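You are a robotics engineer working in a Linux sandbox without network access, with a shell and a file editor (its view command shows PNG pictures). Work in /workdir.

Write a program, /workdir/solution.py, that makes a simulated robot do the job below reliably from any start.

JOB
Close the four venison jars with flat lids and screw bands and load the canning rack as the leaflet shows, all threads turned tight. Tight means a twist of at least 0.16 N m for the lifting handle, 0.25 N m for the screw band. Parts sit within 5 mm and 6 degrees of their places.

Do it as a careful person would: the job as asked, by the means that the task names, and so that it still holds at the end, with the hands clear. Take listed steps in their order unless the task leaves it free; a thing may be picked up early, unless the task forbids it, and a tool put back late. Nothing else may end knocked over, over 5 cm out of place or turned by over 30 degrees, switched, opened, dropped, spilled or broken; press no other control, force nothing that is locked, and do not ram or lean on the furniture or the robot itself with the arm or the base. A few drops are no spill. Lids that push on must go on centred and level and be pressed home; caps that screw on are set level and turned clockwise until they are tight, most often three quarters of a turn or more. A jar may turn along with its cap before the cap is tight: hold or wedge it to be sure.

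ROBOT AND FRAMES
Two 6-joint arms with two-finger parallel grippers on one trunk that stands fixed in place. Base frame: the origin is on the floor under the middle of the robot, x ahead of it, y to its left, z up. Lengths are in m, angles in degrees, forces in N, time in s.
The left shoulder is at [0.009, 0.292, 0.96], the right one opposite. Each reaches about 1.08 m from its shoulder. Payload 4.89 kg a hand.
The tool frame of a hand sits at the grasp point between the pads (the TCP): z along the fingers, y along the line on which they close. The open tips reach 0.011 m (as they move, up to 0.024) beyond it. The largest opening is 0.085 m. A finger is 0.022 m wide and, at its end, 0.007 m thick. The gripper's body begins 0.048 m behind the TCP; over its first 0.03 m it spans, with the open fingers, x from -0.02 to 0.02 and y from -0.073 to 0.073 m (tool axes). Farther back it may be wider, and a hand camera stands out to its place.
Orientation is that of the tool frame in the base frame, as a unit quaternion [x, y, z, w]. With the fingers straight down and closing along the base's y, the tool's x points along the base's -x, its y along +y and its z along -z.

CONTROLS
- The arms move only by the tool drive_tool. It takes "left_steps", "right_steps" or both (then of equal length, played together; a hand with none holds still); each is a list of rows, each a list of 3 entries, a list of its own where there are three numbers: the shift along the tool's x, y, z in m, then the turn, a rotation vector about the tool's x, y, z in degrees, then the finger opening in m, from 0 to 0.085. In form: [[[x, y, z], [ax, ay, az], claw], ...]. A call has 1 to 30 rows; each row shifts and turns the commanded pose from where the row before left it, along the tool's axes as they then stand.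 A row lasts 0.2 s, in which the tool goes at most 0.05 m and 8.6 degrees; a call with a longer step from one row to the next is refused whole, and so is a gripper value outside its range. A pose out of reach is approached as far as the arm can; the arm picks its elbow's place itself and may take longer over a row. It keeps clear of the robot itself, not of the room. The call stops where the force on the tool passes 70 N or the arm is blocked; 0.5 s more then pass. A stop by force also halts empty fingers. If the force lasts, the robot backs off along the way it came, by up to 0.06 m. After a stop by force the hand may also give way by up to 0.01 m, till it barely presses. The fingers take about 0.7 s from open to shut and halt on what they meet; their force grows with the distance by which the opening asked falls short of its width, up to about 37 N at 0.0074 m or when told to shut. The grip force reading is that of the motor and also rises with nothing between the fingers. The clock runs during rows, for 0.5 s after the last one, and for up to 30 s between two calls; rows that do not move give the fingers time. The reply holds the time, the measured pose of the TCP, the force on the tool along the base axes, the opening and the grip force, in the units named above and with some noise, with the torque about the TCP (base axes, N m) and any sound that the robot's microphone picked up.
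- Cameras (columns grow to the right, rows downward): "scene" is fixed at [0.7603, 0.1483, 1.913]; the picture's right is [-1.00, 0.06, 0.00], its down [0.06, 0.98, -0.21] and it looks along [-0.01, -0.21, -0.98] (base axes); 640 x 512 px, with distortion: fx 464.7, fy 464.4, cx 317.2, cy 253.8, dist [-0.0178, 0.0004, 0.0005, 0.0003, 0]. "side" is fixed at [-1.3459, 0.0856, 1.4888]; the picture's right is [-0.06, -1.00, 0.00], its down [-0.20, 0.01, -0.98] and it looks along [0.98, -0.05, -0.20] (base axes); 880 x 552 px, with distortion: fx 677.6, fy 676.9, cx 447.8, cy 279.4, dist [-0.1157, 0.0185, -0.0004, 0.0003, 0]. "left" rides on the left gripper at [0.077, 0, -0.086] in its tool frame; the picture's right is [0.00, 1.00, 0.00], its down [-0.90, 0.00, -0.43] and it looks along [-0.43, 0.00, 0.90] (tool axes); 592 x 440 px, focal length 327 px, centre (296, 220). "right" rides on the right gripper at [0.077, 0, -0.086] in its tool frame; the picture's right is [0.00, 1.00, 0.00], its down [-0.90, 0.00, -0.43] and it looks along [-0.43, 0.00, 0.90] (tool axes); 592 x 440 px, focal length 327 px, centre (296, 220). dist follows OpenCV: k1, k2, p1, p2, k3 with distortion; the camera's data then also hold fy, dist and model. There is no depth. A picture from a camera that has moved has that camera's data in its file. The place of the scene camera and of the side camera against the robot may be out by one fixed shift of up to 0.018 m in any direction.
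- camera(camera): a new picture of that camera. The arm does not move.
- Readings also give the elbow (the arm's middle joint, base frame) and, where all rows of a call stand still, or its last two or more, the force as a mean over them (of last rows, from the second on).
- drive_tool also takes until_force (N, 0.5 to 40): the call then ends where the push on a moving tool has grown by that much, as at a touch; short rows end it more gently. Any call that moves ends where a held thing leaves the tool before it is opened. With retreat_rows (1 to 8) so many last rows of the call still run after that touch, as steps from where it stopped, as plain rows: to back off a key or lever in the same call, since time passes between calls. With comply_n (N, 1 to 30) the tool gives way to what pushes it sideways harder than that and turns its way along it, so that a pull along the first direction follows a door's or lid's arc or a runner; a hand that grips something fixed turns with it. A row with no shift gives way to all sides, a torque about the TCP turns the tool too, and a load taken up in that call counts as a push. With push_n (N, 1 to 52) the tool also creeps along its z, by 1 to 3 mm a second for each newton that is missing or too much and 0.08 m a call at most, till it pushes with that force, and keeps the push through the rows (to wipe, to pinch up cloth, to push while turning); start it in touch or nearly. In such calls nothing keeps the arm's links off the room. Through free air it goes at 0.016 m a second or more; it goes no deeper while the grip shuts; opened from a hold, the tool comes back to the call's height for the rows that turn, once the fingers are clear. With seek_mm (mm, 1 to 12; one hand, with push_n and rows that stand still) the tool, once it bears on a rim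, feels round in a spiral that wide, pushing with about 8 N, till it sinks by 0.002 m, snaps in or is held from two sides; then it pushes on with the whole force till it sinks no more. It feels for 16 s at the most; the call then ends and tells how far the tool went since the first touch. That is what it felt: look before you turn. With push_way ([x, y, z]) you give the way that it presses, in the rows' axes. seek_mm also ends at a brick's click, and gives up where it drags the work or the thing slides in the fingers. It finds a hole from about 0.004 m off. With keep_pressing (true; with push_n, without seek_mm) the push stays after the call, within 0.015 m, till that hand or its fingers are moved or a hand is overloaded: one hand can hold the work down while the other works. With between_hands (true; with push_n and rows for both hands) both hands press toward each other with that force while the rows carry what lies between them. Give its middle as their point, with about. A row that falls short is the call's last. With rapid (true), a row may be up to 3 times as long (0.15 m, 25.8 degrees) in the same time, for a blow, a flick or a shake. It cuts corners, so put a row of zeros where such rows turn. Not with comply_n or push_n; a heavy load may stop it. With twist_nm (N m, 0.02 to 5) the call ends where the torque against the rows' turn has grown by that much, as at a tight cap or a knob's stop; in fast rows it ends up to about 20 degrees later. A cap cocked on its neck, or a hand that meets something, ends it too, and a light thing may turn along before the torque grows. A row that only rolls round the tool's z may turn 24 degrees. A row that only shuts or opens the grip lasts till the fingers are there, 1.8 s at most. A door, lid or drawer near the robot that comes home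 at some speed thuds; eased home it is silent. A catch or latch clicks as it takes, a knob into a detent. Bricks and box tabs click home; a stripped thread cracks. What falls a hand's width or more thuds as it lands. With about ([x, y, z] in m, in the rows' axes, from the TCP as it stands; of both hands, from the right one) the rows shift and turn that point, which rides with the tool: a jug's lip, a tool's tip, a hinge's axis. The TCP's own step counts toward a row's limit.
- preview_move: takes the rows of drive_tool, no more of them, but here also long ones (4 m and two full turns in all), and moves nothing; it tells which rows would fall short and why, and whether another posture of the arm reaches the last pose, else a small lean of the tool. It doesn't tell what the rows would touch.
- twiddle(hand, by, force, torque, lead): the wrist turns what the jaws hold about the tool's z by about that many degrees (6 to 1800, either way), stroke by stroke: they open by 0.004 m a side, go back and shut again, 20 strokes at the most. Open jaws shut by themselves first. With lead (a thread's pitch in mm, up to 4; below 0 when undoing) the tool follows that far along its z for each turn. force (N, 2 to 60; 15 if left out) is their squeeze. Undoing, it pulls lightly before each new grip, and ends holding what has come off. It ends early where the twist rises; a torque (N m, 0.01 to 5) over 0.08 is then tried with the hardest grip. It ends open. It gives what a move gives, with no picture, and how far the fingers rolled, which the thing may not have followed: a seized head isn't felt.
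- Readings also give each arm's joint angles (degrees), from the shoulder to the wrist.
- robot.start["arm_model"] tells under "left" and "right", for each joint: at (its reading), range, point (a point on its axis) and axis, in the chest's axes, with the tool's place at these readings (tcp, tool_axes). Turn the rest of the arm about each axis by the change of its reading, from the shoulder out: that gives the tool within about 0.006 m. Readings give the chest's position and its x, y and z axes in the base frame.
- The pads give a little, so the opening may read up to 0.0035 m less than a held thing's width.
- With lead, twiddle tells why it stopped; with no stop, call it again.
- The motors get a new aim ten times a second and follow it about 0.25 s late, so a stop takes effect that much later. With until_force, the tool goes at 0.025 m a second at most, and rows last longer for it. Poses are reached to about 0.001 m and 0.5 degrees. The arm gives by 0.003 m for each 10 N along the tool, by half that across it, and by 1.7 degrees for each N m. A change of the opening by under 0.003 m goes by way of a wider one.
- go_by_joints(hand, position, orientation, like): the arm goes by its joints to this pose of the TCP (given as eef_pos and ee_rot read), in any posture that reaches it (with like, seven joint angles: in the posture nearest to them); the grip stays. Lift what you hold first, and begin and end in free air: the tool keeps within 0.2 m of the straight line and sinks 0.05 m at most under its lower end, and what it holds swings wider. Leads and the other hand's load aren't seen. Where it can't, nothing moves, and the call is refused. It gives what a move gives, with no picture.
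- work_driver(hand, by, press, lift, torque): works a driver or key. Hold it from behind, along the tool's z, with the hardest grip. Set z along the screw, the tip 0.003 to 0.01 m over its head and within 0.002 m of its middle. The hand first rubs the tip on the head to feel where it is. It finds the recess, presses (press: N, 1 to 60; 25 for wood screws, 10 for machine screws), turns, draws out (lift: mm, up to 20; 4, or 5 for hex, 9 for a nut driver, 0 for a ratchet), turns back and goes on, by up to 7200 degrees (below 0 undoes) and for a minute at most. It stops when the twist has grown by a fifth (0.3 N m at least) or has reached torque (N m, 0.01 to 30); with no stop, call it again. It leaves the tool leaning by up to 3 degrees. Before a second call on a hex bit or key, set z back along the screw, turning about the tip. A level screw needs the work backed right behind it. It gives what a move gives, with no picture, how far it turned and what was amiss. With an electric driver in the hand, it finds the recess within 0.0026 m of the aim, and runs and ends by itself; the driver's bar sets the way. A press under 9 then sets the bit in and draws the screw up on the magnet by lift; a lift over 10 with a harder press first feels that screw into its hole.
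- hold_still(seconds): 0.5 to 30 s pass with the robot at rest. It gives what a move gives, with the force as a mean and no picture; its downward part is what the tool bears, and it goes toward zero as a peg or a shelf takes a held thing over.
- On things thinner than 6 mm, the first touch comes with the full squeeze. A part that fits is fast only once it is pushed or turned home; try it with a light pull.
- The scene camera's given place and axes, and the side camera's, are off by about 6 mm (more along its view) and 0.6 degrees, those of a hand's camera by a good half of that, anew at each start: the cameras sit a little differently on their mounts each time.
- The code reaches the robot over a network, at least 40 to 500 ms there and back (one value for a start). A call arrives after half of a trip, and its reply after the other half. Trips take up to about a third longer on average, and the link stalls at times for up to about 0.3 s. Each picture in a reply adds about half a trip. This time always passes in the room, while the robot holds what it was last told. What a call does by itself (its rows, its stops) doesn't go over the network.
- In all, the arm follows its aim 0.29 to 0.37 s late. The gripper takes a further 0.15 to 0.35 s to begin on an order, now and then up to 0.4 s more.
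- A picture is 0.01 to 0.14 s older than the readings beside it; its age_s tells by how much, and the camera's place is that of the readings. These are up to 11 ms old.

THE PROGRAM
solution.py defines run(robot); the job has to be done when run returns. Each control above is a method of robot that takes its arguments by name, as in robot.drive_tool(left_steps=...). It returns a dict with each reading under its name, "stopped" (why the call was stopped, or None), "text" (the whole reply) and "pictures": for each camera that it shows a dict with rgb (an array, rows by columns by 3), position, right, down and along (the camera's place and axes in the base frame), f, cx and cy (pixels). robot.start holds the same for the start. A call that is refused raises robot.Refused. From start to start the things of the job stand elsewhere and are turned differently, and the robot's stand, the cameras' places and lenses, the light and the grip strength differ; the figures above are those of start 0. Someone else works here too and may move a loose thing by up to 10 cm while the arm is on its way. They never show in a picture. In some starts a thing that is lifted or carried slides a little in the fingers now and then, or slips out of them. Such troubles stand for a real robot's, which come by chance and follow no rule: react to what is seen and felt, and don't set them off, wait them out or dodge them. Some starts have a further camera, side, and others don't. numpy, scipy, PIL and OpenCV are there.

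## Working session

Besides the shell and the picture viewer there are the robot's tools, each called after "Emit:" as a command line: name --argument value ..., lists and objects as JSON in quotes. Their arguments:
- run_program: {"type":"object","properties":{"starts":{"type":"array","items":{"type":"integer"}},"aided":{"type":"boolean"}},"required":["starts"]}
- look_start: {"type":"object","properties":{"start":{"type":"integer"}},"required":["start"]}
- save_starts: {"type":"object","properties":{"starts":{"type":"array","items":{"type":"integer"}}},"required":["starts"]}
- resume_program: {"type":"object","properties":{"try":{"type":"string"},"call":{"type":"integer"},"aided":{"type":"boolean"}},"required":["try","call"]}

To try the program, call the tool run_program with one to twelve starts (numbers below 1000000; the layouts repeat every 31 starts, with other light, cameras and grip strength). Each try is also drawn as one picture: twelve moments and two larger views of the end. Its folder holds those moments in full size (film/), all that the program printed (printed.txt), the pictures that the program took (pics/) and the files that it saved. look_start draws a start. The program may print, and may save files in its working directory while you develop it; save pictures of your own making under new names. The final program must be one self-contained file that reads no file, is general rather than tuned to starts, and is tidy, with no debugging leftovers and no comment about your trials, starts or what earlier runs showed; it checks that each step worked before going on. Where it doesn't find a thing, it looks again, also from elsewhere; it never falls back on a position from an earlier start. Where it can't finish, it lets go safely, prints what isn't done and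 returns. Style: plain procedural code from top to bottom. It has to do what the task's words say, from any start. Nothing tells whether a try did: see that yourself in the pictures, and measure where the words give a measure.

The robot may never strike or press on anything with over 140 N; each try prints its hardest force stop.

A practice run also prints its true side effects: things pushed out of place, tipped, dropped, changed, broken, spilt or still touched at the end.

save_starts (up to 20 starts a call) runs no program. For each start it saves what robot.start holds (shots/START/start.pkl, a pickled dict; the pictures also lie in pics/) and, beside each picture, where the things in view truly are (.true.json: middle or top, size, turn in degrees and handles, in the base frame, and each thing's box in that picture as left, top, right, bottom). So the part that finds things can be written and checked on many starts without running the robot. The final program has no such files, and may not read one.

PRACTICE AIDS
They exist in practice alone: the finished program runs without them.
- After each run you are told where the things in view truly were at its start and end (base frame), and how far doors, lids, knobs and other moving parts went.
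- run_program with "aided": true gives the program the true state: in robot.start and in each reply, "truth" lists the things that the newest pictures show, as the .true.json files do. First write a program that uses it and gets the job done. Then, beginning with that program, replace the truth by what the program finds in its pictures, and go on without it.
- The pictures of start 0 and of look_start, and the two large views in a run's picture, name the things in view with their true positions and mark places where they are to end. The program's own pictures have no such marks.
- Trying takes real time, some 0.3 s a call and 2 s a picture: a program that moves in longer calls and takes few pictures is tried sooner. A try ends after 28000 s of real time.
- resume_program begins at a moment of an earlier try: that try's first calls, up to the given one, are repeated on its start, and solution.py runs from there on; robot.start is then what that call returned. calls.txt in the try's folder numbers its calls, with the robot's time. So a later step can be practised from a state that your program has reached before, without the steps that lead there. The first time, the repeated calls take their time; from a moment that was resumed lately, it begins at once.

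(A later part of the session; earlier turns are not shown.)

```bash
cd /workdir; cat dev/build.sh; wc -l dev/f/*; cat dev/f/1_head.py
```

```text
cd /workdir/dev/f; cat 1_head.py 2_vision.py 3_find.py 4_work.py > ../core.py
if [ "$1" = final ]; then cp ../core.py /workdir/solution.py; else cat ../core.py 9_dev.py $1 > /workdir/solution.py; fi
python -m py_compile /workdir/solution.py; wc -l ../core.py
  225 dev/f/1_head.py
  253 dev/f/2_vision.py
  171 dev/f/3_find.py
  427 dev/f/4_work.py
   52 dev/f/9_dev.py
 1128 total
"""Loads the canning rack: four jars, a flat lid and a screw band on each, then the lifting handle.

Things are found by fitting their outlines to the edges in the cameras' pictures. The left hand
moves the jars and the handle, the right hand the lids and the bands. Lengths are in m, angles in
degrees; a height counts from the counter.
"""
import cv2
import numpy as np
from scipy.spatial.transform import Rotation

SIDES = ("left", "right")
UP = np.array([0.0, 0.0, 1.0])
OPEN, SHUT = 0.085, 0.0

# A hand's camera in the tool frame: its place, and its right, down and along as columns.
EYE = np.array([0.077, 0.0, -0.086])
LENS = np.array([[0, 1, 0], [-0.9026, 0, -0.4305], [-0.4305, 0, 0.9026]]).T
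LENS_TILT = 25.5

# Each thing as a solid round its own z: places along z from its origin, and the radius at each.
SOLID = {"jar": ((-0.046, 0.046), (0.030, 0.030)),
         "lid": ((-0.0025, 0.0025), (0.027, 0.027)),
         "band": ((-0.008, 0.008), (0.031, 0.031)),
         "handle": ((-0.060, 0.039, 0.040, 0.060), (0.009, 0.009, 0.028, 0.028)),
         "rack": ((-0.030, 0.0, 0.001, 0.019), (0.104, 0.104, 0.010, 0.010)),
         "bowl": ((-0.125, -0.100, -0.070, 0.0), (0.060, 0.095, 0.112, 0.130))}
LOOSE = ("jar", "lid", "band", "handle", "bowl")
WORKTOP = 0.914
PLATE = 0.030

# The height of a thing's middle once it is set in its place.
SEAT = {"jar": 0.052, "lid": 0.0975, "band": 0.0995, "handle": 0.099}

bot = {}


class Trouble(Exception):
    """A step did not work out."""


# ---------------------------------------------------------------- geometry

def unit(v):
    return np.asarray(v, float) / max(np.linalg.norm(v), 1e-9)


def heading(angle):
    return np.array([np.cos(np.radians(angle)), np.sin(np.radians(angle)), 0.0])


def azimuth(v):
    return np.degrees(np.arctan2(v[1], v[0]))


def wrap(angle, period=360.0):
    return (angle + period / 2) % period - period / 2


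def turned(vector):
    return Rotation.from_rotvec(vector, degrees=True).as_matrix()


def swing(a, b):
    """The shortest turn from direction a to direction b, as a rotation vector."""
    return unit(np.cross(a, b)) * np.degrees(np.arccos(np.clip(a @ b, -1, 1)))


def apart(a, b):
    return np.linalg.norm((a - b)[:2])


def above(p, height):
    return np.array([p[0], p[1], bot["counter"] + height])


def attitude(yaw, lean=0.0, toward=0.0):
    """A hand with its camera on the side opposite to yaw and its fingers leaning from straight down."""
    return turned(lean * heading(toward - 90)) @ turned(yaw * UP) @ np.diag([-1.0, 1.0, -1.0])


def lying(yaw):
    """The axes of a thing that lies with its foot toward yaw."""
    return np.array([heading(yaw - 90), UP, -heading(yaw)]).T


def tip_reach(claw):
    return np.interp(claw, [0.018, 0.044, 0.054, 0.062, 0.072, 0.085], [0.0241, 0.0218, 0.0202, 0.0183, 0.0156, 0.0108])


def hand_boxes(claw):
    """The corners of boxes round the fingers and their links, then the body and camera, in the tool frame."""
    gap, tip = claw / 2, tip_reach(claw)
    boxes = [((-0.011, 0.011), (gap, gap + 0.007), (tip - 0.040, tip)),
             ((-0.011, 0.011), (gap, gap + 0.014), (tip - 0.050, tip - 0.007)),
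             ((-0.020, 0.020), (gap - 0.005, gap + 0.034), (-0.070, tip - 0.041)),
             ((-0.020, 0.020), (0.0, 0.073), (-0.100, -0.048)),
             ((-0.036, 0.036), (0.0, 0.036), (-0.240, -0.100)),
             ((-0.055, 0.099), (0.0, 0.017), (-0.116, -0.084))]
    return np.array([[[x, sign * y, z] for x in xs for y in ys for z in zs] for xs, ys, zs in boxes for sign in (1, -1)])


# ---------------------------------------------------------------- moving

def pose(side):
    now = bot["now"]
    return np.array(now[side + "_eef_pos"]), Rotation.from_quat(now[side + "_ee_rot"]).as_matrix()


def width(side):
    return bot["now"][side + "_grip_width"]


def twist(side):
    return bot["now"][side + "_moment"][2]


def arm_heading(side, p):
    """The yaw at which a hand that points down at p has its last joint in the middle of its range."""
    v = p - bot["shoulder"][side]
    offset = np.degrees(np.arcsin(min(0.133 / np.hypot(v[0], v[1]), 1)))
    return azimuth(v) + (offset if side == "left" else -offset)


def lean_and_yaw(side, p, R):
    """An orientation as a lean (two numbers) and a yaw that lies within the last joint's range."""
    lean, middle = swing(-UP, R[:, 2]), arm_heading(side, p - 0.24 * R[:, 2])
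    return np.r_[lean[:2], middle + wrap(azimuth(-(turned(-lean) @ R)[:, 0]) - middle)]


def reachable(side, p, R):
    wrist = p - 0.24 * R[:, 2]
    yaw = lean_and_yaw(side, p, R)[2] - arm_heading(side, wrist)
    return wrist[0] > 0.24 and 0.3 < apart(wrist, bot["shoulder"][side]) < 0.88 and abs(yaw) < 166


def row(side, shift=(0, 0, 0), turn=(0, 0, 0)):
    return [[float(v) for v in shift], [float(v) for v in turn], float(bot["claw"][side])]


def drive(side, rows, **options):
    """Plays rows; gives the reason if they were stopped."""
    for first in range(0, len(rows), 30):
        bot["now"] = bot["robot"].drive_tool(**{side + "_steps": rows[first:first + 30]}, **options)
        if bot["held"][side] and width(side) < 0.006:
            kind, bot["held"][side] = bot["held"][side]["kind"], None
            bot["last seen"] = pose(side)[0]
            raise Trouble(f"the {kind} slipped out of the fingers")
        if bot["now"]["stopped"]:
            break
    return bot["now"]["stopped"]


def move(side, p, R=None, step=0.03, **options):
    """A straight move through free air."""
    for _ in range(3):
        here, axes = pose(side)
        start, end = lean_and_yaw(side, here, axes), lean_and_yaw(side, p, axes if R is None else R)
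        turn = np.linalg.norm((end - start)[:2]) + abs(end[2] - start[2])
        count = int(max(np.linalg.norm(p - here) / step, turn / 8.4)) + 1
        rows = []
        for between in np.linspace(start, end, count + 1)[1:]:
            then = turned([between[0], between[1], 0]) @ attitude(between[2])
            rows.append(row(side, (p - here) @ axes / count, Rotation.from_matrix(axes.T @ then).as_rotvec(degrees=True)))
            axes = then
        stopped = drive(side, rows + [row(side)], **options)
        if not stopped:
            return
        if "left the tool" not in stopped:
            break
    raise Trouble(f"the {side} arm met something on its way")


def settle(side, p, R):
    """Moves to a pose and corrects what is left."""
    for _ in range(4):
        move(side, p, R)
        if np.linalg.norm(pose(side)[0] - p) < 0.0005:
            break
    if np.linalg.norm(pose(side)[0] - p) > 0.003:
        raise Trouble(f"the {side} arm falls short of its aim")


def safe_height(side):
    """The z at which a hand and its load pass over all that stands on the counter."""
    load = bot["held"][side]
    hangs = np.linalg.norm(load["at"]) + SOLID[load["kind"]][0][-1] + 0.005 if load else 0.0
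    return bot["counter"] + 0.12 + max(hangs, 0.045)


def rise(side):
    here = pose(side)[0]
    if here[2] < safe_height(side) - 0.005:
        move(side, np.r_[here[:2], safe_height(side)])


def travel(side, p, R):
    """Goes up, across and down."""
    rise(side)
    move(side, np.r_[p[:2], max(p[2], safe_height(side))], R)
    if p[2] < safe_height(side) - 0.002:
        move(side, p, R, step=0.005, until_force=12)


def park(side):
    p = above((0.36, 0.42 if side == "left" else -0.34), 0.3)
    if np.linalg.norm(pose(side)[0] - p) > 0.02:
        travel(side, p, attitude(arm_heading(side, p)))


def grip(side, claw):
    bot["claw"][side] = claw
    drive(side, [row(side)])


def touch(side, shift, force=3.0, step=0.002):
    """Moves till the hand feels something; tells whether it did."""
    count = int(np.linalg.norm(shift) / step) + 1
    return bool(drive(side, [row(side, shift @ pose(side)[1] / count)] * count, until_force=force))


def roll(side, angle, step, **options):
    """Turns a hand about its fingers' direction; positive is clockwise, seen from behind."""
    count = int(np.ceil(abs(angle) / step))
    return drive(side, [row(side, turn=(0, 0, angle / count))] * count, **options)
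```

```bash
cd /workdir; cat dev/f/2_vision.py
```

```text
# ---------------------------------------------------------------- pictures

def look(camera):
    """A new picture with its camera's geometry and a mask of what the fingers leave free."""
    picture = bot["robot"].camera(camera=camera)["pictures"][camera]
    light = cv2.GaussianBlur(np.log(np.asarray(picture["rgb"], np.float32) + 25), (0, 0), 0.6)
    view = {"light": light, "median": float(np.median(light)), "free": np.ones(light.shape[:2], np.float32),
            "eye": np.array(picture["position"]),
            "axes": np.array([picture["right"], picture["down"], picture["along"]]).T,
            "f": np.array([picture["f"], picture.get("fy", picture["f"])]),
            "middle": np.array([picture["cx"], picture["cy"]]),
            "barrel": picture["dist"][0] if "dist" in picture else 0.0}
    if camera not in SIDES:
        return view
    p, R = pose(camera)[0], view["axes"] @ LENS.T
    view = remount({**view, "eye": p + R @ EYE}, bot["mount"][camera])
    return masked(view, p + hand_boxes(width(camera))[:8] @ R.T)


def peer(side, target, distance, R=None):
    """Looks at a point with a hand's camera, from straight above unless the hand's attitude is given."""
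    if R is None:
        toward = arm_heading(side, target) + (-30 if apart(target, bot["shoulder"][side]) > 0.65 else 180)
        R = attitude(toward + 180, LENS_TILT, toward)
    travel(side, target - R @ (distance * LENS[:, 2] + EYE + [0.025, 0, 0]), R)
    return look(side)


def masked(view, bodies):
    """The view without what these convex bodies (sets of points) hide."""
    hidden = np.zeros(view["free"].shape, np.uint8)
    for body in bodies:
        body = body[(body - view["eye"]) @ view["axes"][:, 2] > 0.01]
        if len(body):
            cv2.fillConvexPoly(hidden, cv2.convexHull(project(view, body).astype(np.int32)), 1)
    return {**view, "free": view["free"] * (1 - cv2.dilate(hidden, np.ones((7, 7), np.uint8)))}


def remount(view, mount):
    return {**view, "eye": view["eye"] + view["axes"] @ mount[:3], "axes": view["axes"] @ turned(mount[3:])}


def project(view, points):
    local = (points - view["eye"]) @ view["axes"]
    flat = local[..., :2] / np.maximum(local[..., 2:], 1e-3)
    bulge = 1 + view["barrel"] * np.minimum((flat ** 2).sum(-1, keepdims=True), 2)
    return view["middle"] + view["f"] * flat * bulge


def sample(image, pixels):
    pixels = np.clip(pixels, -9, 9999).astype(np.float32)
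    return cv2.remap(image, pixels[..., 0], pixels[..., 1], cv2.INTER_LINEAR)


def colour_match(kind, view, pixels):
    """How well these pixels have the colour of this kind of thing, from 0 to 1."""
    light = sample(view["light"], pixels)
    red, yellow = light[..., 0] - light[..., 1], light[..., 1] - light[..., 2]
    dark = view["median"] - light.mean(-1)
    grey = np.minimum((0.19 - red) / 0.06, (0.30 - yellow) / 0.08)
    match = {"jar": np.minimum((red - 0.09) / 0.12, (0.24 - yellow) / 0.08), "band": (yellow - 0.35) / 0.2,
             "handle": np.minimum(grey, (dark - 0.25) / 0.2)}.get(kind, grey)
    return np.clip(match, 0, 1)


# ---------------------------------------------------------------- models of the things

def thing(kind, at, axes=np.eye(3)):
    """A thing's pose: its middle, and its axes with z pointing to its top."""
    return {"kind": kind, "at": np.array(at, float), "axes": axes}


def ring(radius, z, count=48):
    """A circle as short strokes, each a pair of points."""
    angle = (np.arange(count)[:, None] + [-0.05, 0.05]) * 2 * np.pi / count
    return np.stack([radius * np.cos(angle), radius * np.sin(angle), z + 0 * angle], -1)


def tube(radius, low, high, eye, count=48, faces=True):
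    """The edges of a cylinder round z that show from the eye; without faces, only its contour."""
    away = max(np.hypot(eye[0], eye[1]), 1e-6)
    strokes = []
    for z, face_shows in ((low, eye[2] < low), (high, eye[2] > high)):
        edge = ring(radius, z, count)
        near = edge[:, 0, :2] @ eye[:2] > radius ** 2
        strokes.append(edge[(near | face_shows) if faces else (near != face_shows)])
    if away > 1.2 * radius:
        steps = int((high - low) / 0.003 * away / np.linalg.norm(eye)) + 1
        z = low + (high - low) * (np.arange(steps)[:, None, None] + [[0.45], [0.55]]) / steps
        spread = np.degrees(np.arccos(radius / away))
        strokes += [radius * heading(azimuth(eye) + turn) + z * UP for turn in (spread, -spread)]
    return np.concatenate(strokes)


def block(half, rounding, eye):
    """The contour of a box with rounded edges, as seen from the eye."""
    core, strokes = np.array(half) - rounding, []
    for along, first, second in (np.roll(np.eye(3), k, 0) for k in range(3)):
        for a, b in ((first, second), (first, -second), (-first, second), (-first, -second)):
            corner = core * (a + b)
            if ((eye - corner) @ a) * ((eye - corner) @ b) < 0:
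                out = unit(np.cross(along, eye - corner))
                steps = np.arange(-core @ along + 0.001, core @ along, 0.002)[:, None, None] + [[-1e-4], [1e-4]]
                strokes.append(corner + rounding * out * np.sign(out @ (a + b)) + steps * along)
    return np.concatenate(strokes)


def outline(kind, eye):
    """The edges that a thing shows to the eye, both in the thing's own frame."""
    if kind == "rack":
        strokes = [ring(0.104, 0, 96)] + [ring(0.032, 0) + 0.065 * heading(90 * k) for k in range(4)]
    elif kind == "jar":
        strokes = [tube(0.0235, -0.0385, 0.0205, eye), tube(0.030, -0.043, 0.024, eye, faces=False),
                   ring(0.023, 0.046), ring(0.0257, 0.046)]
    elif kind == "lid":
        strokes = [ring(0.0271, 0.002), ring(0.022, 0.0025), ring(0.0189, -0.0005)]
    elif kind == "band":
        strokes = [ring(0.0226, 0.0065), ring(0.0293, 0.0075), tube(0.031, -0.008, 0.005, eye, faces=False)]
    elif kind == "handle":
        strokes = [tube(0.0089, -0.060, -0.040, eye, 24), tube(0.006, -0.036, 0.038, eye, 0),
                   block((0.0276, 0.0087, 0.0096), 0.004, eye - 0.05 * UP) + 0.05 * UP]
    else:
        strokes = [ring(0.128, 0, 120)]
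    return np.concatenate(strokes)


def patches(kind):
    """Points of a thing, in its own frame, at which its colour shows."""
    if kind == "jar":
        return np.concatenate([ring(r, z, 12)[:, 0] for r, z in ((0.008, 0.02), (0.017, 0.02), (0.012, -0.005))])
    if kind == "handle":
        return np.array([[x, 0, z] for x in np.linspace(-0.023, 0.023, 9) for z in (0.046, 0.054)])
    return ring(*{"band": (0.026, 0.007), "lid": (0.0245, 0), "rack": (0.022, 0), "bowl": (0.11, 0)}[kind])[:, 0]


def body(part):
    """Points on a thing's surface, in the base frame."""
    return part["at"] + np.concatenate([ring(r, z, 16)[:, 0] for z, r in zip(*SOLID[part["kind"]])]) @ part["axes"].T


def room(points, parts):
    """How near the points come to any of these things."""
    gaps = [1.0]
    for part in parts:
        (x, y, z), (levels, radii) = ((points - part["at"]) @ part["axes"]).T, SOLID[part["kind"]]
        gaps.append(np.max([np.hypot(x, y) - np.interp(z, levels, radii), z - levels[-1], levels[0] - z], 0).min())
    return min(gaps)


# ---------------------------------------------------------------- finding and measuring

def find_edges(view, strokes, reach):
    """For each stroke (in pixels): the likeliest edge across it, its normal, its weight, and whether it shows."""
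    middle, along = strokes.mean(1), strokes[:, 1] - strokes[:, 0]
    along = along / np.maximum(np.linalg.norm(along, axis=1, keepdims=True), 1e-9)
    normal = along[:, ::-1] * [1, -1]
    offset = np.arange(-2.5 * reach - 2, 2.5 * reach + 2.1, 0.5)
    pixels = middle[:, None] + offset[:, None] * normal[:, None]
    light = sum(sample(view["light"], pixels + k * along[:, None]) for k in (-2, -1, 0, 1, 2)) / 5
    free = sample(view["free"], pixels) > 0.99
    step = np.linalg.norm(light[:, 2:] - light[:, :-2], axis=2) * (free[:, 2:] & free[:, :-2])
    before, here, after = step[:, :-2], step[:, 1:-1], step[:, 2:]
    peak = (here >= before) & (here > after) & (before > 0) & (after > 0)
    place = peak * (offset[2:-2] + 0.25 * (after - before) / np.maximum(2 * here - before - after, 1e-6))
    strength = here ** 2 / (here ** 2 + (0.5 * step.max(1, keepdims=True)) ** 2 + 0.025 ** 2)
    weight = peak * strength * np.exp(-0.5 * (place / reach) ** 2)
    best = np.arange(len(weight)), weight.argmax(1)
    shows = sample(view["free"], middle[:, None])[:, 0] > 0.99
    return middle + place[best][:, None] * normal, normal, weight[best] * shows, shows


def fit(guess, views, leeway, frame=np.eye(3), reaches=(5, 4, 3, 2, 1.5, 1, 1)):
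    """Moves a thing till its outline lies on the edges in the views.

    leeway: how far it may shift and turn along the frame's axes; six more let the camera's mount change too.
    The result also holds how well the edges and the colour agree.
    """
    def moved(u):
        x = np.r_[u * leeway, np.zeros(6)]
        return {**guess, "at": guess["at"] + frame @ x[:3], "axes": turned(frame @ x[3:6]) @ guess["axes"],
                "mount": x[6:12]}

    def drawn(u, shapes):
        part = moved(u)
        return [project(remount(view, part["mount"]), part["at"] + shape @ part["axes"].T)
                for view, shape in zip(views, shapes)]

    u = np.zeros(len(leeway))
    for reach in reaches:
        part = moved(u)
        shapes = [outline(part["kind"], (view["eye"] - part["at"]) @ part["axes"]) for view in views]
        edges = [find_edges(view, strokes, reach) for view, strokes in zip(views, drawn(u, shapes))]
        at, normal, weight, shows = map(np.concatenate, zip(*edges))
        misses = np.array([((np.concatenate(drawn(u + step, shapes)).mean(1) - at) * normal).sum(1)
                           for step in np.vstack([0 * u, 0.01 * np.eye(len(u))])])
        slope, change = (misses[1:] - misses[0]) / 0.01, 0 * u
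        for _ in range(5):
            trusted = slope * weight / (1 + ((misses[0] + change @ slope) / (0.5 * reach)) ** 2)
            change = -np.linalg.solve(trusted @ slope.T + 2 * np.eye(len(u)), trusted @ misses[0] + 2 * u)
        u = u + change
    spots = list(zip(views, drawn(u, [patches(guess["kind"])[None]] * len(views))))
    colour = np.concatenate([colour_match(guess["kind"], view, pixels) for view, pixels in spots], 1)
    free = np.concatenate([sample(view["free"], pixels) for view, pixels in spots], 1)
    return {**moved(u), "edges": weight.sum() / max(shows.sum(), 0.5 * len(shows)),
            "colour": (colour * free).sum() / max(free.sum(), 0.5 * free.size)}


def measure(guess, views, leeway, frame=np.eye(3)):
    """Like fit, but begun from several poses round the guess, since neighbouring edges look alike."""
    best = fit(guess, views, leeway, frame)
    for around in (guess, best):
        for step in np.diag(leeway)[np.array(leeway) > 0]:
            for x in (0.4 * step, -0.4 * step):
                start = thing(guess["kind"], around["at"] + frame @ x[:3], turned(frame @ x[3:]) @ around["axes"])
                best = max(best, fit(start, views, leeway, frame, (3, 2, 1.5, 1, 1)), key=lambda part: part["edges"])
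    return best


def seek(view, kind, attitudes, centre, half, count=1, grain=0.002):
    """Slides a thing's plan over a square round centre; gives its likeliest poses there."""
    plane = np.median((patches(kind) @ attitudes[0].T)[:, 2])
    plans = [outline(kind, 9 * axes[2]) @ axes.T for axes in attitudes]
    plans = [plan[np.abs(plan[:, 0, 2] - plane) < 0.022] for plan in plans]
    size = int(max(np.abs(plan[..., :2]).max() for plan in plans) / grain) + 2
    steps = grain * np.arange(-int(half / grain) - size, int(half / grain) + size + 1)
    grid = centre + np.stack(np.meshgrid(steps, steps, [0.0], indexing="ij"), -1)[:, :, 0]
    pixels = project(view, grid + plane * UP)
    free = cv2.erode((sample(view["free"], pixels) > 0.99).astype(np.float32), np.ones((5, 5)))
    blur = max(0.6 * grain * view["f"][0] / np.linalg.norm(centre - view["eye"]), 0.3)
    light = sample(cv2.GaussianBlur(view["light"], (0, 0), blur), pixels)
    gx, gy = cv2.Sobel(light, -1, 0, 1) / 8, cv2.Sobel(light, -1, 1, 0) / 8
    scale = free / ((gx ** 2 + gy ** 2).sum(2) + 0.015 ** 2)
    cosines, sines = (cv2.GaussianBlur(f.sum(2) * scale, (0, 0), 0.7) for f in (gx ** 2 - gy ** 2, 2 * gx * gy))
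    colour = colour_match(kind, view, pixels).astype(np.float32) * free

    def gather(field, points, values=1.0):
        stencil = np.zeros((2 * size + 1,) * 2, np.float32)
        np.add.at(stencil, tuple(np.round(points[:, :2] / grain).astype(int).T + size), values)
        return cv2.matchTemplate(field, stencil, cv2.TM_CCORR) / len(points)

    scores = []
    for axes, plan in zip(attitudes, plans):
        points, angle = plan.mean(1), 2 * np.radians(azimuth((plan[:, 1] - plan[:, 0]).T))
        edges = -gather(cosines, points, np.cos(angle)) - gather(sines, points, np.sin(angle))
        scores.append(edges / np.maximum(gather(free, points), 0.7) * gather(colour, patches(kind) @ axes.T))
    score, best, grid = np.max(scores, 0), np.argmax(scores, 0), grid[size:-size, size:-size]
    found = []
    while len(found) < count and score.max() > 0.1:
        cell = np.unravel_index(score.argmax(), score.shape)
        found.append({**thing(kind, grid[cell], attitudes[best[cell]]), "score": score[cell]})
        score[np.linalg.norm(grid - grid[cell], axis=2) < 0.04] = 0
    return found
```

```bash
cd /workdir; cat dev/f/3_find.py dev/f/9_dev.py
```

```text
def sure(part):
    return part["edges"] > 0.4 and part["colour"] > 0.45


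def clearest(parts):
    return max(parts, key=lambda part: part["edges"])


def upright(part):
    return part["axes"][2, 2] > 0.7


def reversed_thing(part):
    """The same thing end for end, with its coloured part left where it is."""
    pivot = {"jar": -0.009, "handle": 0.05}.get(part["kind"], 0.0)
    return thing(part["kind"], part["at"] + 2 * pivot * part["axes"][:, 2], part["axes"] * [1, -1, -1])


def scan(views, kind, spot):
    """All things of a kind round a spot whose outline fits both views."""
    rests = [] if kind == "handle" else [(-SOLID[kind][0][0], [np.eye(3)])]
    if kind in ("jar", "handle"):
        rests.append((SOLID[kind][1][0], [lying(yaw) for yaw in range(0, 360, 5 if kind == "handle" else 12)]))
    else:
        rests.append((0.1, [np.eye(3)]))
    leeway, found = [0.004, 0.004, 0.004, 3, 3, 3], []
    for height, attitudes in rests:
        for guess in seek(views[0], kind, attitudes, above(spot, height), 0.26, 7):
            ray = guess["at"] - views[0]["eye"]
            starts = [thing(kind, guess["at"] + lift * ray / ray[2], guess["axes"]) for lift in (0, 0.016, PLATE)]
            if kind == "jar" and not upright(guess):
                starts += [reversed_thing(start) for start in starts]
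            part = clearest(fit(start, views, leeway) for start in starts)
            if part["edges"] > 0.3 and part["colour"] > 0.4:
                part = measure(part, views, leeway)
                if kind == "jar" and not upright(part):
                    part = clearest([part, measure(reversed_thing(part), views, leeway)])
                found.append(part)
    return sorted(filter(sure, found), key=lambda part: part["edges"])


def levelled(part):
    """A thing that stands or lies nearly level, made exactly so and given a fixed roll."""
    axis = part["axes"][:, 2]
    if upright(part):
        tilt = swing(UP, axis)
        return {**part, "axes": turned(tilt) if np.linalg.norm(tilt) > 5 else np.eye(3)}
    flat = lying(azimuth(-axis))
    return {**part, "axes": turned(swing(flat[:, 2], axis)) @ flat if abs(axis[2]) > 0.08 else flat}


def same(a, b):
    return a["kind"] == b["kind"] and np.linalg.norm(a["at"] - b["at"]) < 0.035


def forget(part):
    bot["loose"] = [other for other in bot["loose"] if not same(other, part)]


def note(part):
    forget(part)
    if not any(same(part, other) for other in placed()):
        bot["loose"].append(levelled(part))


def survey(side, spot):
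    """Looks down on a spot from two places and notes the loose things round it."""
    shoulder = bot["shoulder"][side]
    out = azimuth(spot - shoulder)
    spot = above(shoulder + min(apart(spot, shoulder), 0.86) * heading(out), 0)
    views = [peer(side, spot + shift * heading(out + 90), 0.35) for shift in (0.04, -0.04)]
    bot["loose"] = [part for part in bot["loose"] if apart(part["at"], spot) > 0.1 or part["kind"] == "bowl"]
    for kind in LOOSE:
        for part in scan(views, kind, spot):
            note(part)


def spots_round_rack(distance):
    return [bot["rack"]["at"] + distance * heading(angle) for angle in range(30, 390, 60)]


def find(side, kind):
    """The loose thing of this kind that is nearest to where one was last; looks round for one if need be."""
    last = bot["last seen"]
    spots = [bot["rack"]["at"]] + spots_round_rack(0.25) + spots_round_rack(0.38)[1:]
    for spot in [None] + sorted(spots, key=lambda spot: apart(spot, last)):
        if spot is not None:
            survey(side, spot)
        parts = [part for part in bot["loose"] if part["kind"] == kind]
        if parts:
            return min(parts, key=lambda part: apart(part["at"], last))
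    bot["patience"] -= 5
    raise Trouble(f"no loose {kind} is to be seen")


def spot_again(view, part, half=0.02):
    """Measures a thing anew that should be at about this pose; None if it is not there."""
    yaws = {"rack": range(-44, 45, 4), "handle": range(-8, 9, 4)}.get(part["kind"], [0])
    leeway = [0.004, 0.004, 0.001, 0, 0, 0 if upright(part) and part["kind"] in ("jar", "lid", "band") else 3]
    guesses = seek(view, part["kind"], [turned(yaw * UP) @ part["axes"] for yaw in yaws], part["at"], half)
    seen = clearest(measure(guess, [view], leeway) for guess in [part] + guesses)
    return seen if sure(seen) else None


# ---------------------------------------------------------------- the rack

def seat(kind, hole):
    """A thing as it sits in its place over one of the rack's holes."""
    rack = bot["rack"]
    return thing(kind, above(rack["at"] + rack["axes"] @ bot["jars"][hole], SEAT[kind]))


def placed():
    return [seat(kind, hole) for hole in range(4) for kind in ("jar", "lid", "band")[:bot["stage"][hole]]]


def obstacles(but=None):
    return [part for part in bot["loose"] + placed() + [bot["rack"]] if not (but and same(part, but))]


def rack_yaw():
    return azimuth(bot["rack"]["axes"][:, 0])


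def calibrate(side):
    """Looks at the rack from all round, which gives both its pose and how this hand's camera sits."""
    centre, views = bot["rack"]["at"], []
    ahead, way = arm_heading(side, centre), 1 if side == "right" else -1
    for yaw, lean, toward, distance in ((0, 20, 0, 0.31), (-60, 0, 0, 0.25), (-130, 0, 0, 0.33),
                                        (40, 0, 0, 0.36), (90, 0, 0, 0.25), (150, 20, -30, 0.27)):
        views.append(peer(side, centre, distance, attitude(ahead + way * yaw, lean, ahead + way * toward)))
    rack = spot_again(views[-1], bot["rack"], 0.11) or bot["rack"]
    rack = fit(rack, views, [0.01, 0.01, 0.01, 0, 0, 5] + [0.005] * 3 + [0.5] * 3, reaches=(6, 5, 4, 3, 2, 1.5, 1, 1))
    if rack["edges"] < 0.5:
        return False
    bot.update(rack=rack, counter=rack["at"][2] - PLATE)
    bot["mount"][side] = bot["mount"][side] + rack["mount"]
    return True


def find_rack():
    """Takes hints from the scene camera, or else sweeps the space ahead, till a hand's camera confirms the rack."""
    attitudes, scene = [turned(yaw * UP) for yaw in range(-45, 45, 4)], look("scene")
    hints = seek(scene, "rack", attitudes, above((0.6, 0), PLATE), 0.35, 5, 0.003)
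    hints.sort(key=lambda hint: -fit(hint, [scene], [0.01, 0.01, 0.01, 0, 0, 4], reaches=(2, 1.5, 1, 1))["edges"])
    sweep = [above((x, y), PLATE) for x in (0.65, 0.5) for y in (0.05, -0.15, 0.25)]
    for spot in [hint["at"] for hint in hints if hint["at"][0] < 0.8][:3] + sweep:
        view = peer("right", spot, 0.33)
        for guess in seek(view, "rack", attitudes, spot, 0.16, 3):
            bot["rack"] = measure(guess, [view], [0.004, 0.004, 0.01, 0, 0, 3])
            if sure(bot["rack"]) and (calibrate("right") or calibrate("right")):
                park("right")
                if calibrate("left") or calibrate("left"):
                    return
                park("left")
    raise Trouble("the rack is not to be seen")


def check_rack(side):
    """Measures the rack anew from above, past its jars and the hand's load."""
    for yaw in (0, 90, -90):
        yaw += rack_yaw() - 90 * round((rack_yaw() - arm_heading(side, bot["rack"]["at"]) - 20) / 90)
        travel(side, above(bot["rack"]["at"] + 0.05 * heading(yaw), 0.22), attitude(yaw))
        view = masked(look(side), [body(part) for part in placed() + load(side)])
        rack = spot_again(view, bot["rack"], 0.11)
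        if rack:
            bot["rack"] = rack
            return
    raise Trouble("the rack is not to be seen")


# ---- development hooks
import pickle as _pk, time as _tm, functools as _ft, sys as _sys
np.set_printoptions(precision=4, suppress=True, linewidth=200)
_D = {"n": 0, "t0": _tm.time(), "truth": [], "f": open("log.txt", "w")}
def _log(*a):
    print(f"[{bot['now']['t']} {_tm.time()-_D['t0']:.0f}]", *a, file=_D["f"], flush=True)
def print(*a, _p=print, **k):
    if "file" not in k: _log("PRINT", *a); a = (f"[{bot['now']['t']}]",) + a
    _p(*a, **k)
def _err(p):
    c = [t for t in _D["truth"] if t["name"].endswith(p["kind"])]
    if not c: return ""
    t = min(c, key=lambda t: np.linalg.norm(t["centre"] - p["at"]))
    return f" err {((p['at']-t['centre'])*1000).round(1)} ttilt {t['tilt']}"
def _fmt(p):
    if not p: return "None"
    return f"{p['kind']} {p['at']} az {azimuth(-p['axes'][:,2]):.0f} tilt {np.degrees(np.arccos(np.clip(p['axes'][2,2],-1,1))):.1f} e {p.get('edges',0):.2f} c {p.get('colour',0):.2f}" + _err(p)
class _R:
    def __init__(s, r): s.r = r; s.Refused = r.Refused; s.start = r.start
    def camera(s, camera):
        r = s.r.camera(camera=camera); _D["n"] += 1; _D["truth"] = r.get("truth") or []
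        pic = dict(r["pictures"][camera]); rgb = pic.pop("rgb")
        tag = _sys._getframe(2).f_code.co_name
        if tag == "peer": tag = _sys._getframe(3).f_code.co_name
        name = f"v{_D['n']:03d}_{camera}_{tag.replace('_','')}"
        cv2.imwrite(name + ".png", rgb[:, :, ::-1])
        st = {k: v for k, v in bot.items() if k not in ("robot", "now")}
        _pk.dump({"pic": pic, "truth": r.get("truth"), "bot": st, "r": {k: v for k, v in bot["now"].items() if k not in ("pictures", "arm_model")}}, open(name + ".pkl", "wb"))
        _log("look", name); _D["calls"] = _D.get("calls", 0) + 1
        return r
    def drive_tool(s, **k):
        r = s.r.drive_tool(**k); h = "left" if "left_steps" in k else "right"; _D["calls"] = _D.get("calls", 0) + 1
        o = {a: b for a, b in k.items() if not a.endswith("steps")}
        if o and _sys._getframe(2).f_code.co_name != "move" or r["stopped"]:
            print(f"[{r['t']}]   #{_D['calls']} {_sys._getframe(2).f_code.co_name}<{_sys._getframe(3).f_code.co_name}", h, o, r[h + "_eef_pos"], "F", r[h + "_wrist_force"], "M", r[h + "_moment"], "w", r[h + "_grip_width"], (r["stopped"] or "")[11:70], file=_D["f"], flush=True)
        return r
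def _wrap(name, after):
    f = globals()[name]
    def g(*a, **k):
        r = f(*a, **k); after(r, *a, **k); return r
    globals()[name] = g
_wrap("spot_again", lambda r, v, p, *a: _log("  again", p["kind"], "->", _fmt(r), "" if not r else f"moved {((r['at']-p['at'])*1000).round(1)}"))
_wrap("check_load", lambda r, s, v: _log("  load", _fmt(load(s)[0]), "tool", (bot["held"][s]["at"] * 1000).round(1)))
_wrap("scan", lambda r, *a: [_log("  scan", _fmt(p)) for p in r])
_wrap("calibrate", lambda r, s: _log("calibrate", r, _fmt(bot["rack"]), bot["mount"][s]))
_wrap("grip", lambda r, s, c: _log("  grip", c, width(s), bot["now"][s + "_gripper_force"]) if c == 0 else 0)
_wrap("next_step", lambda r: _log(f"STEP #{_D['calls']}", r[0], r[3], bot["stage"], "loose", "".join(sorted(p["kind"][:2] for p in bot["loose"]))))
_run = run
def run(robot):
    _run(_R(robot))
```

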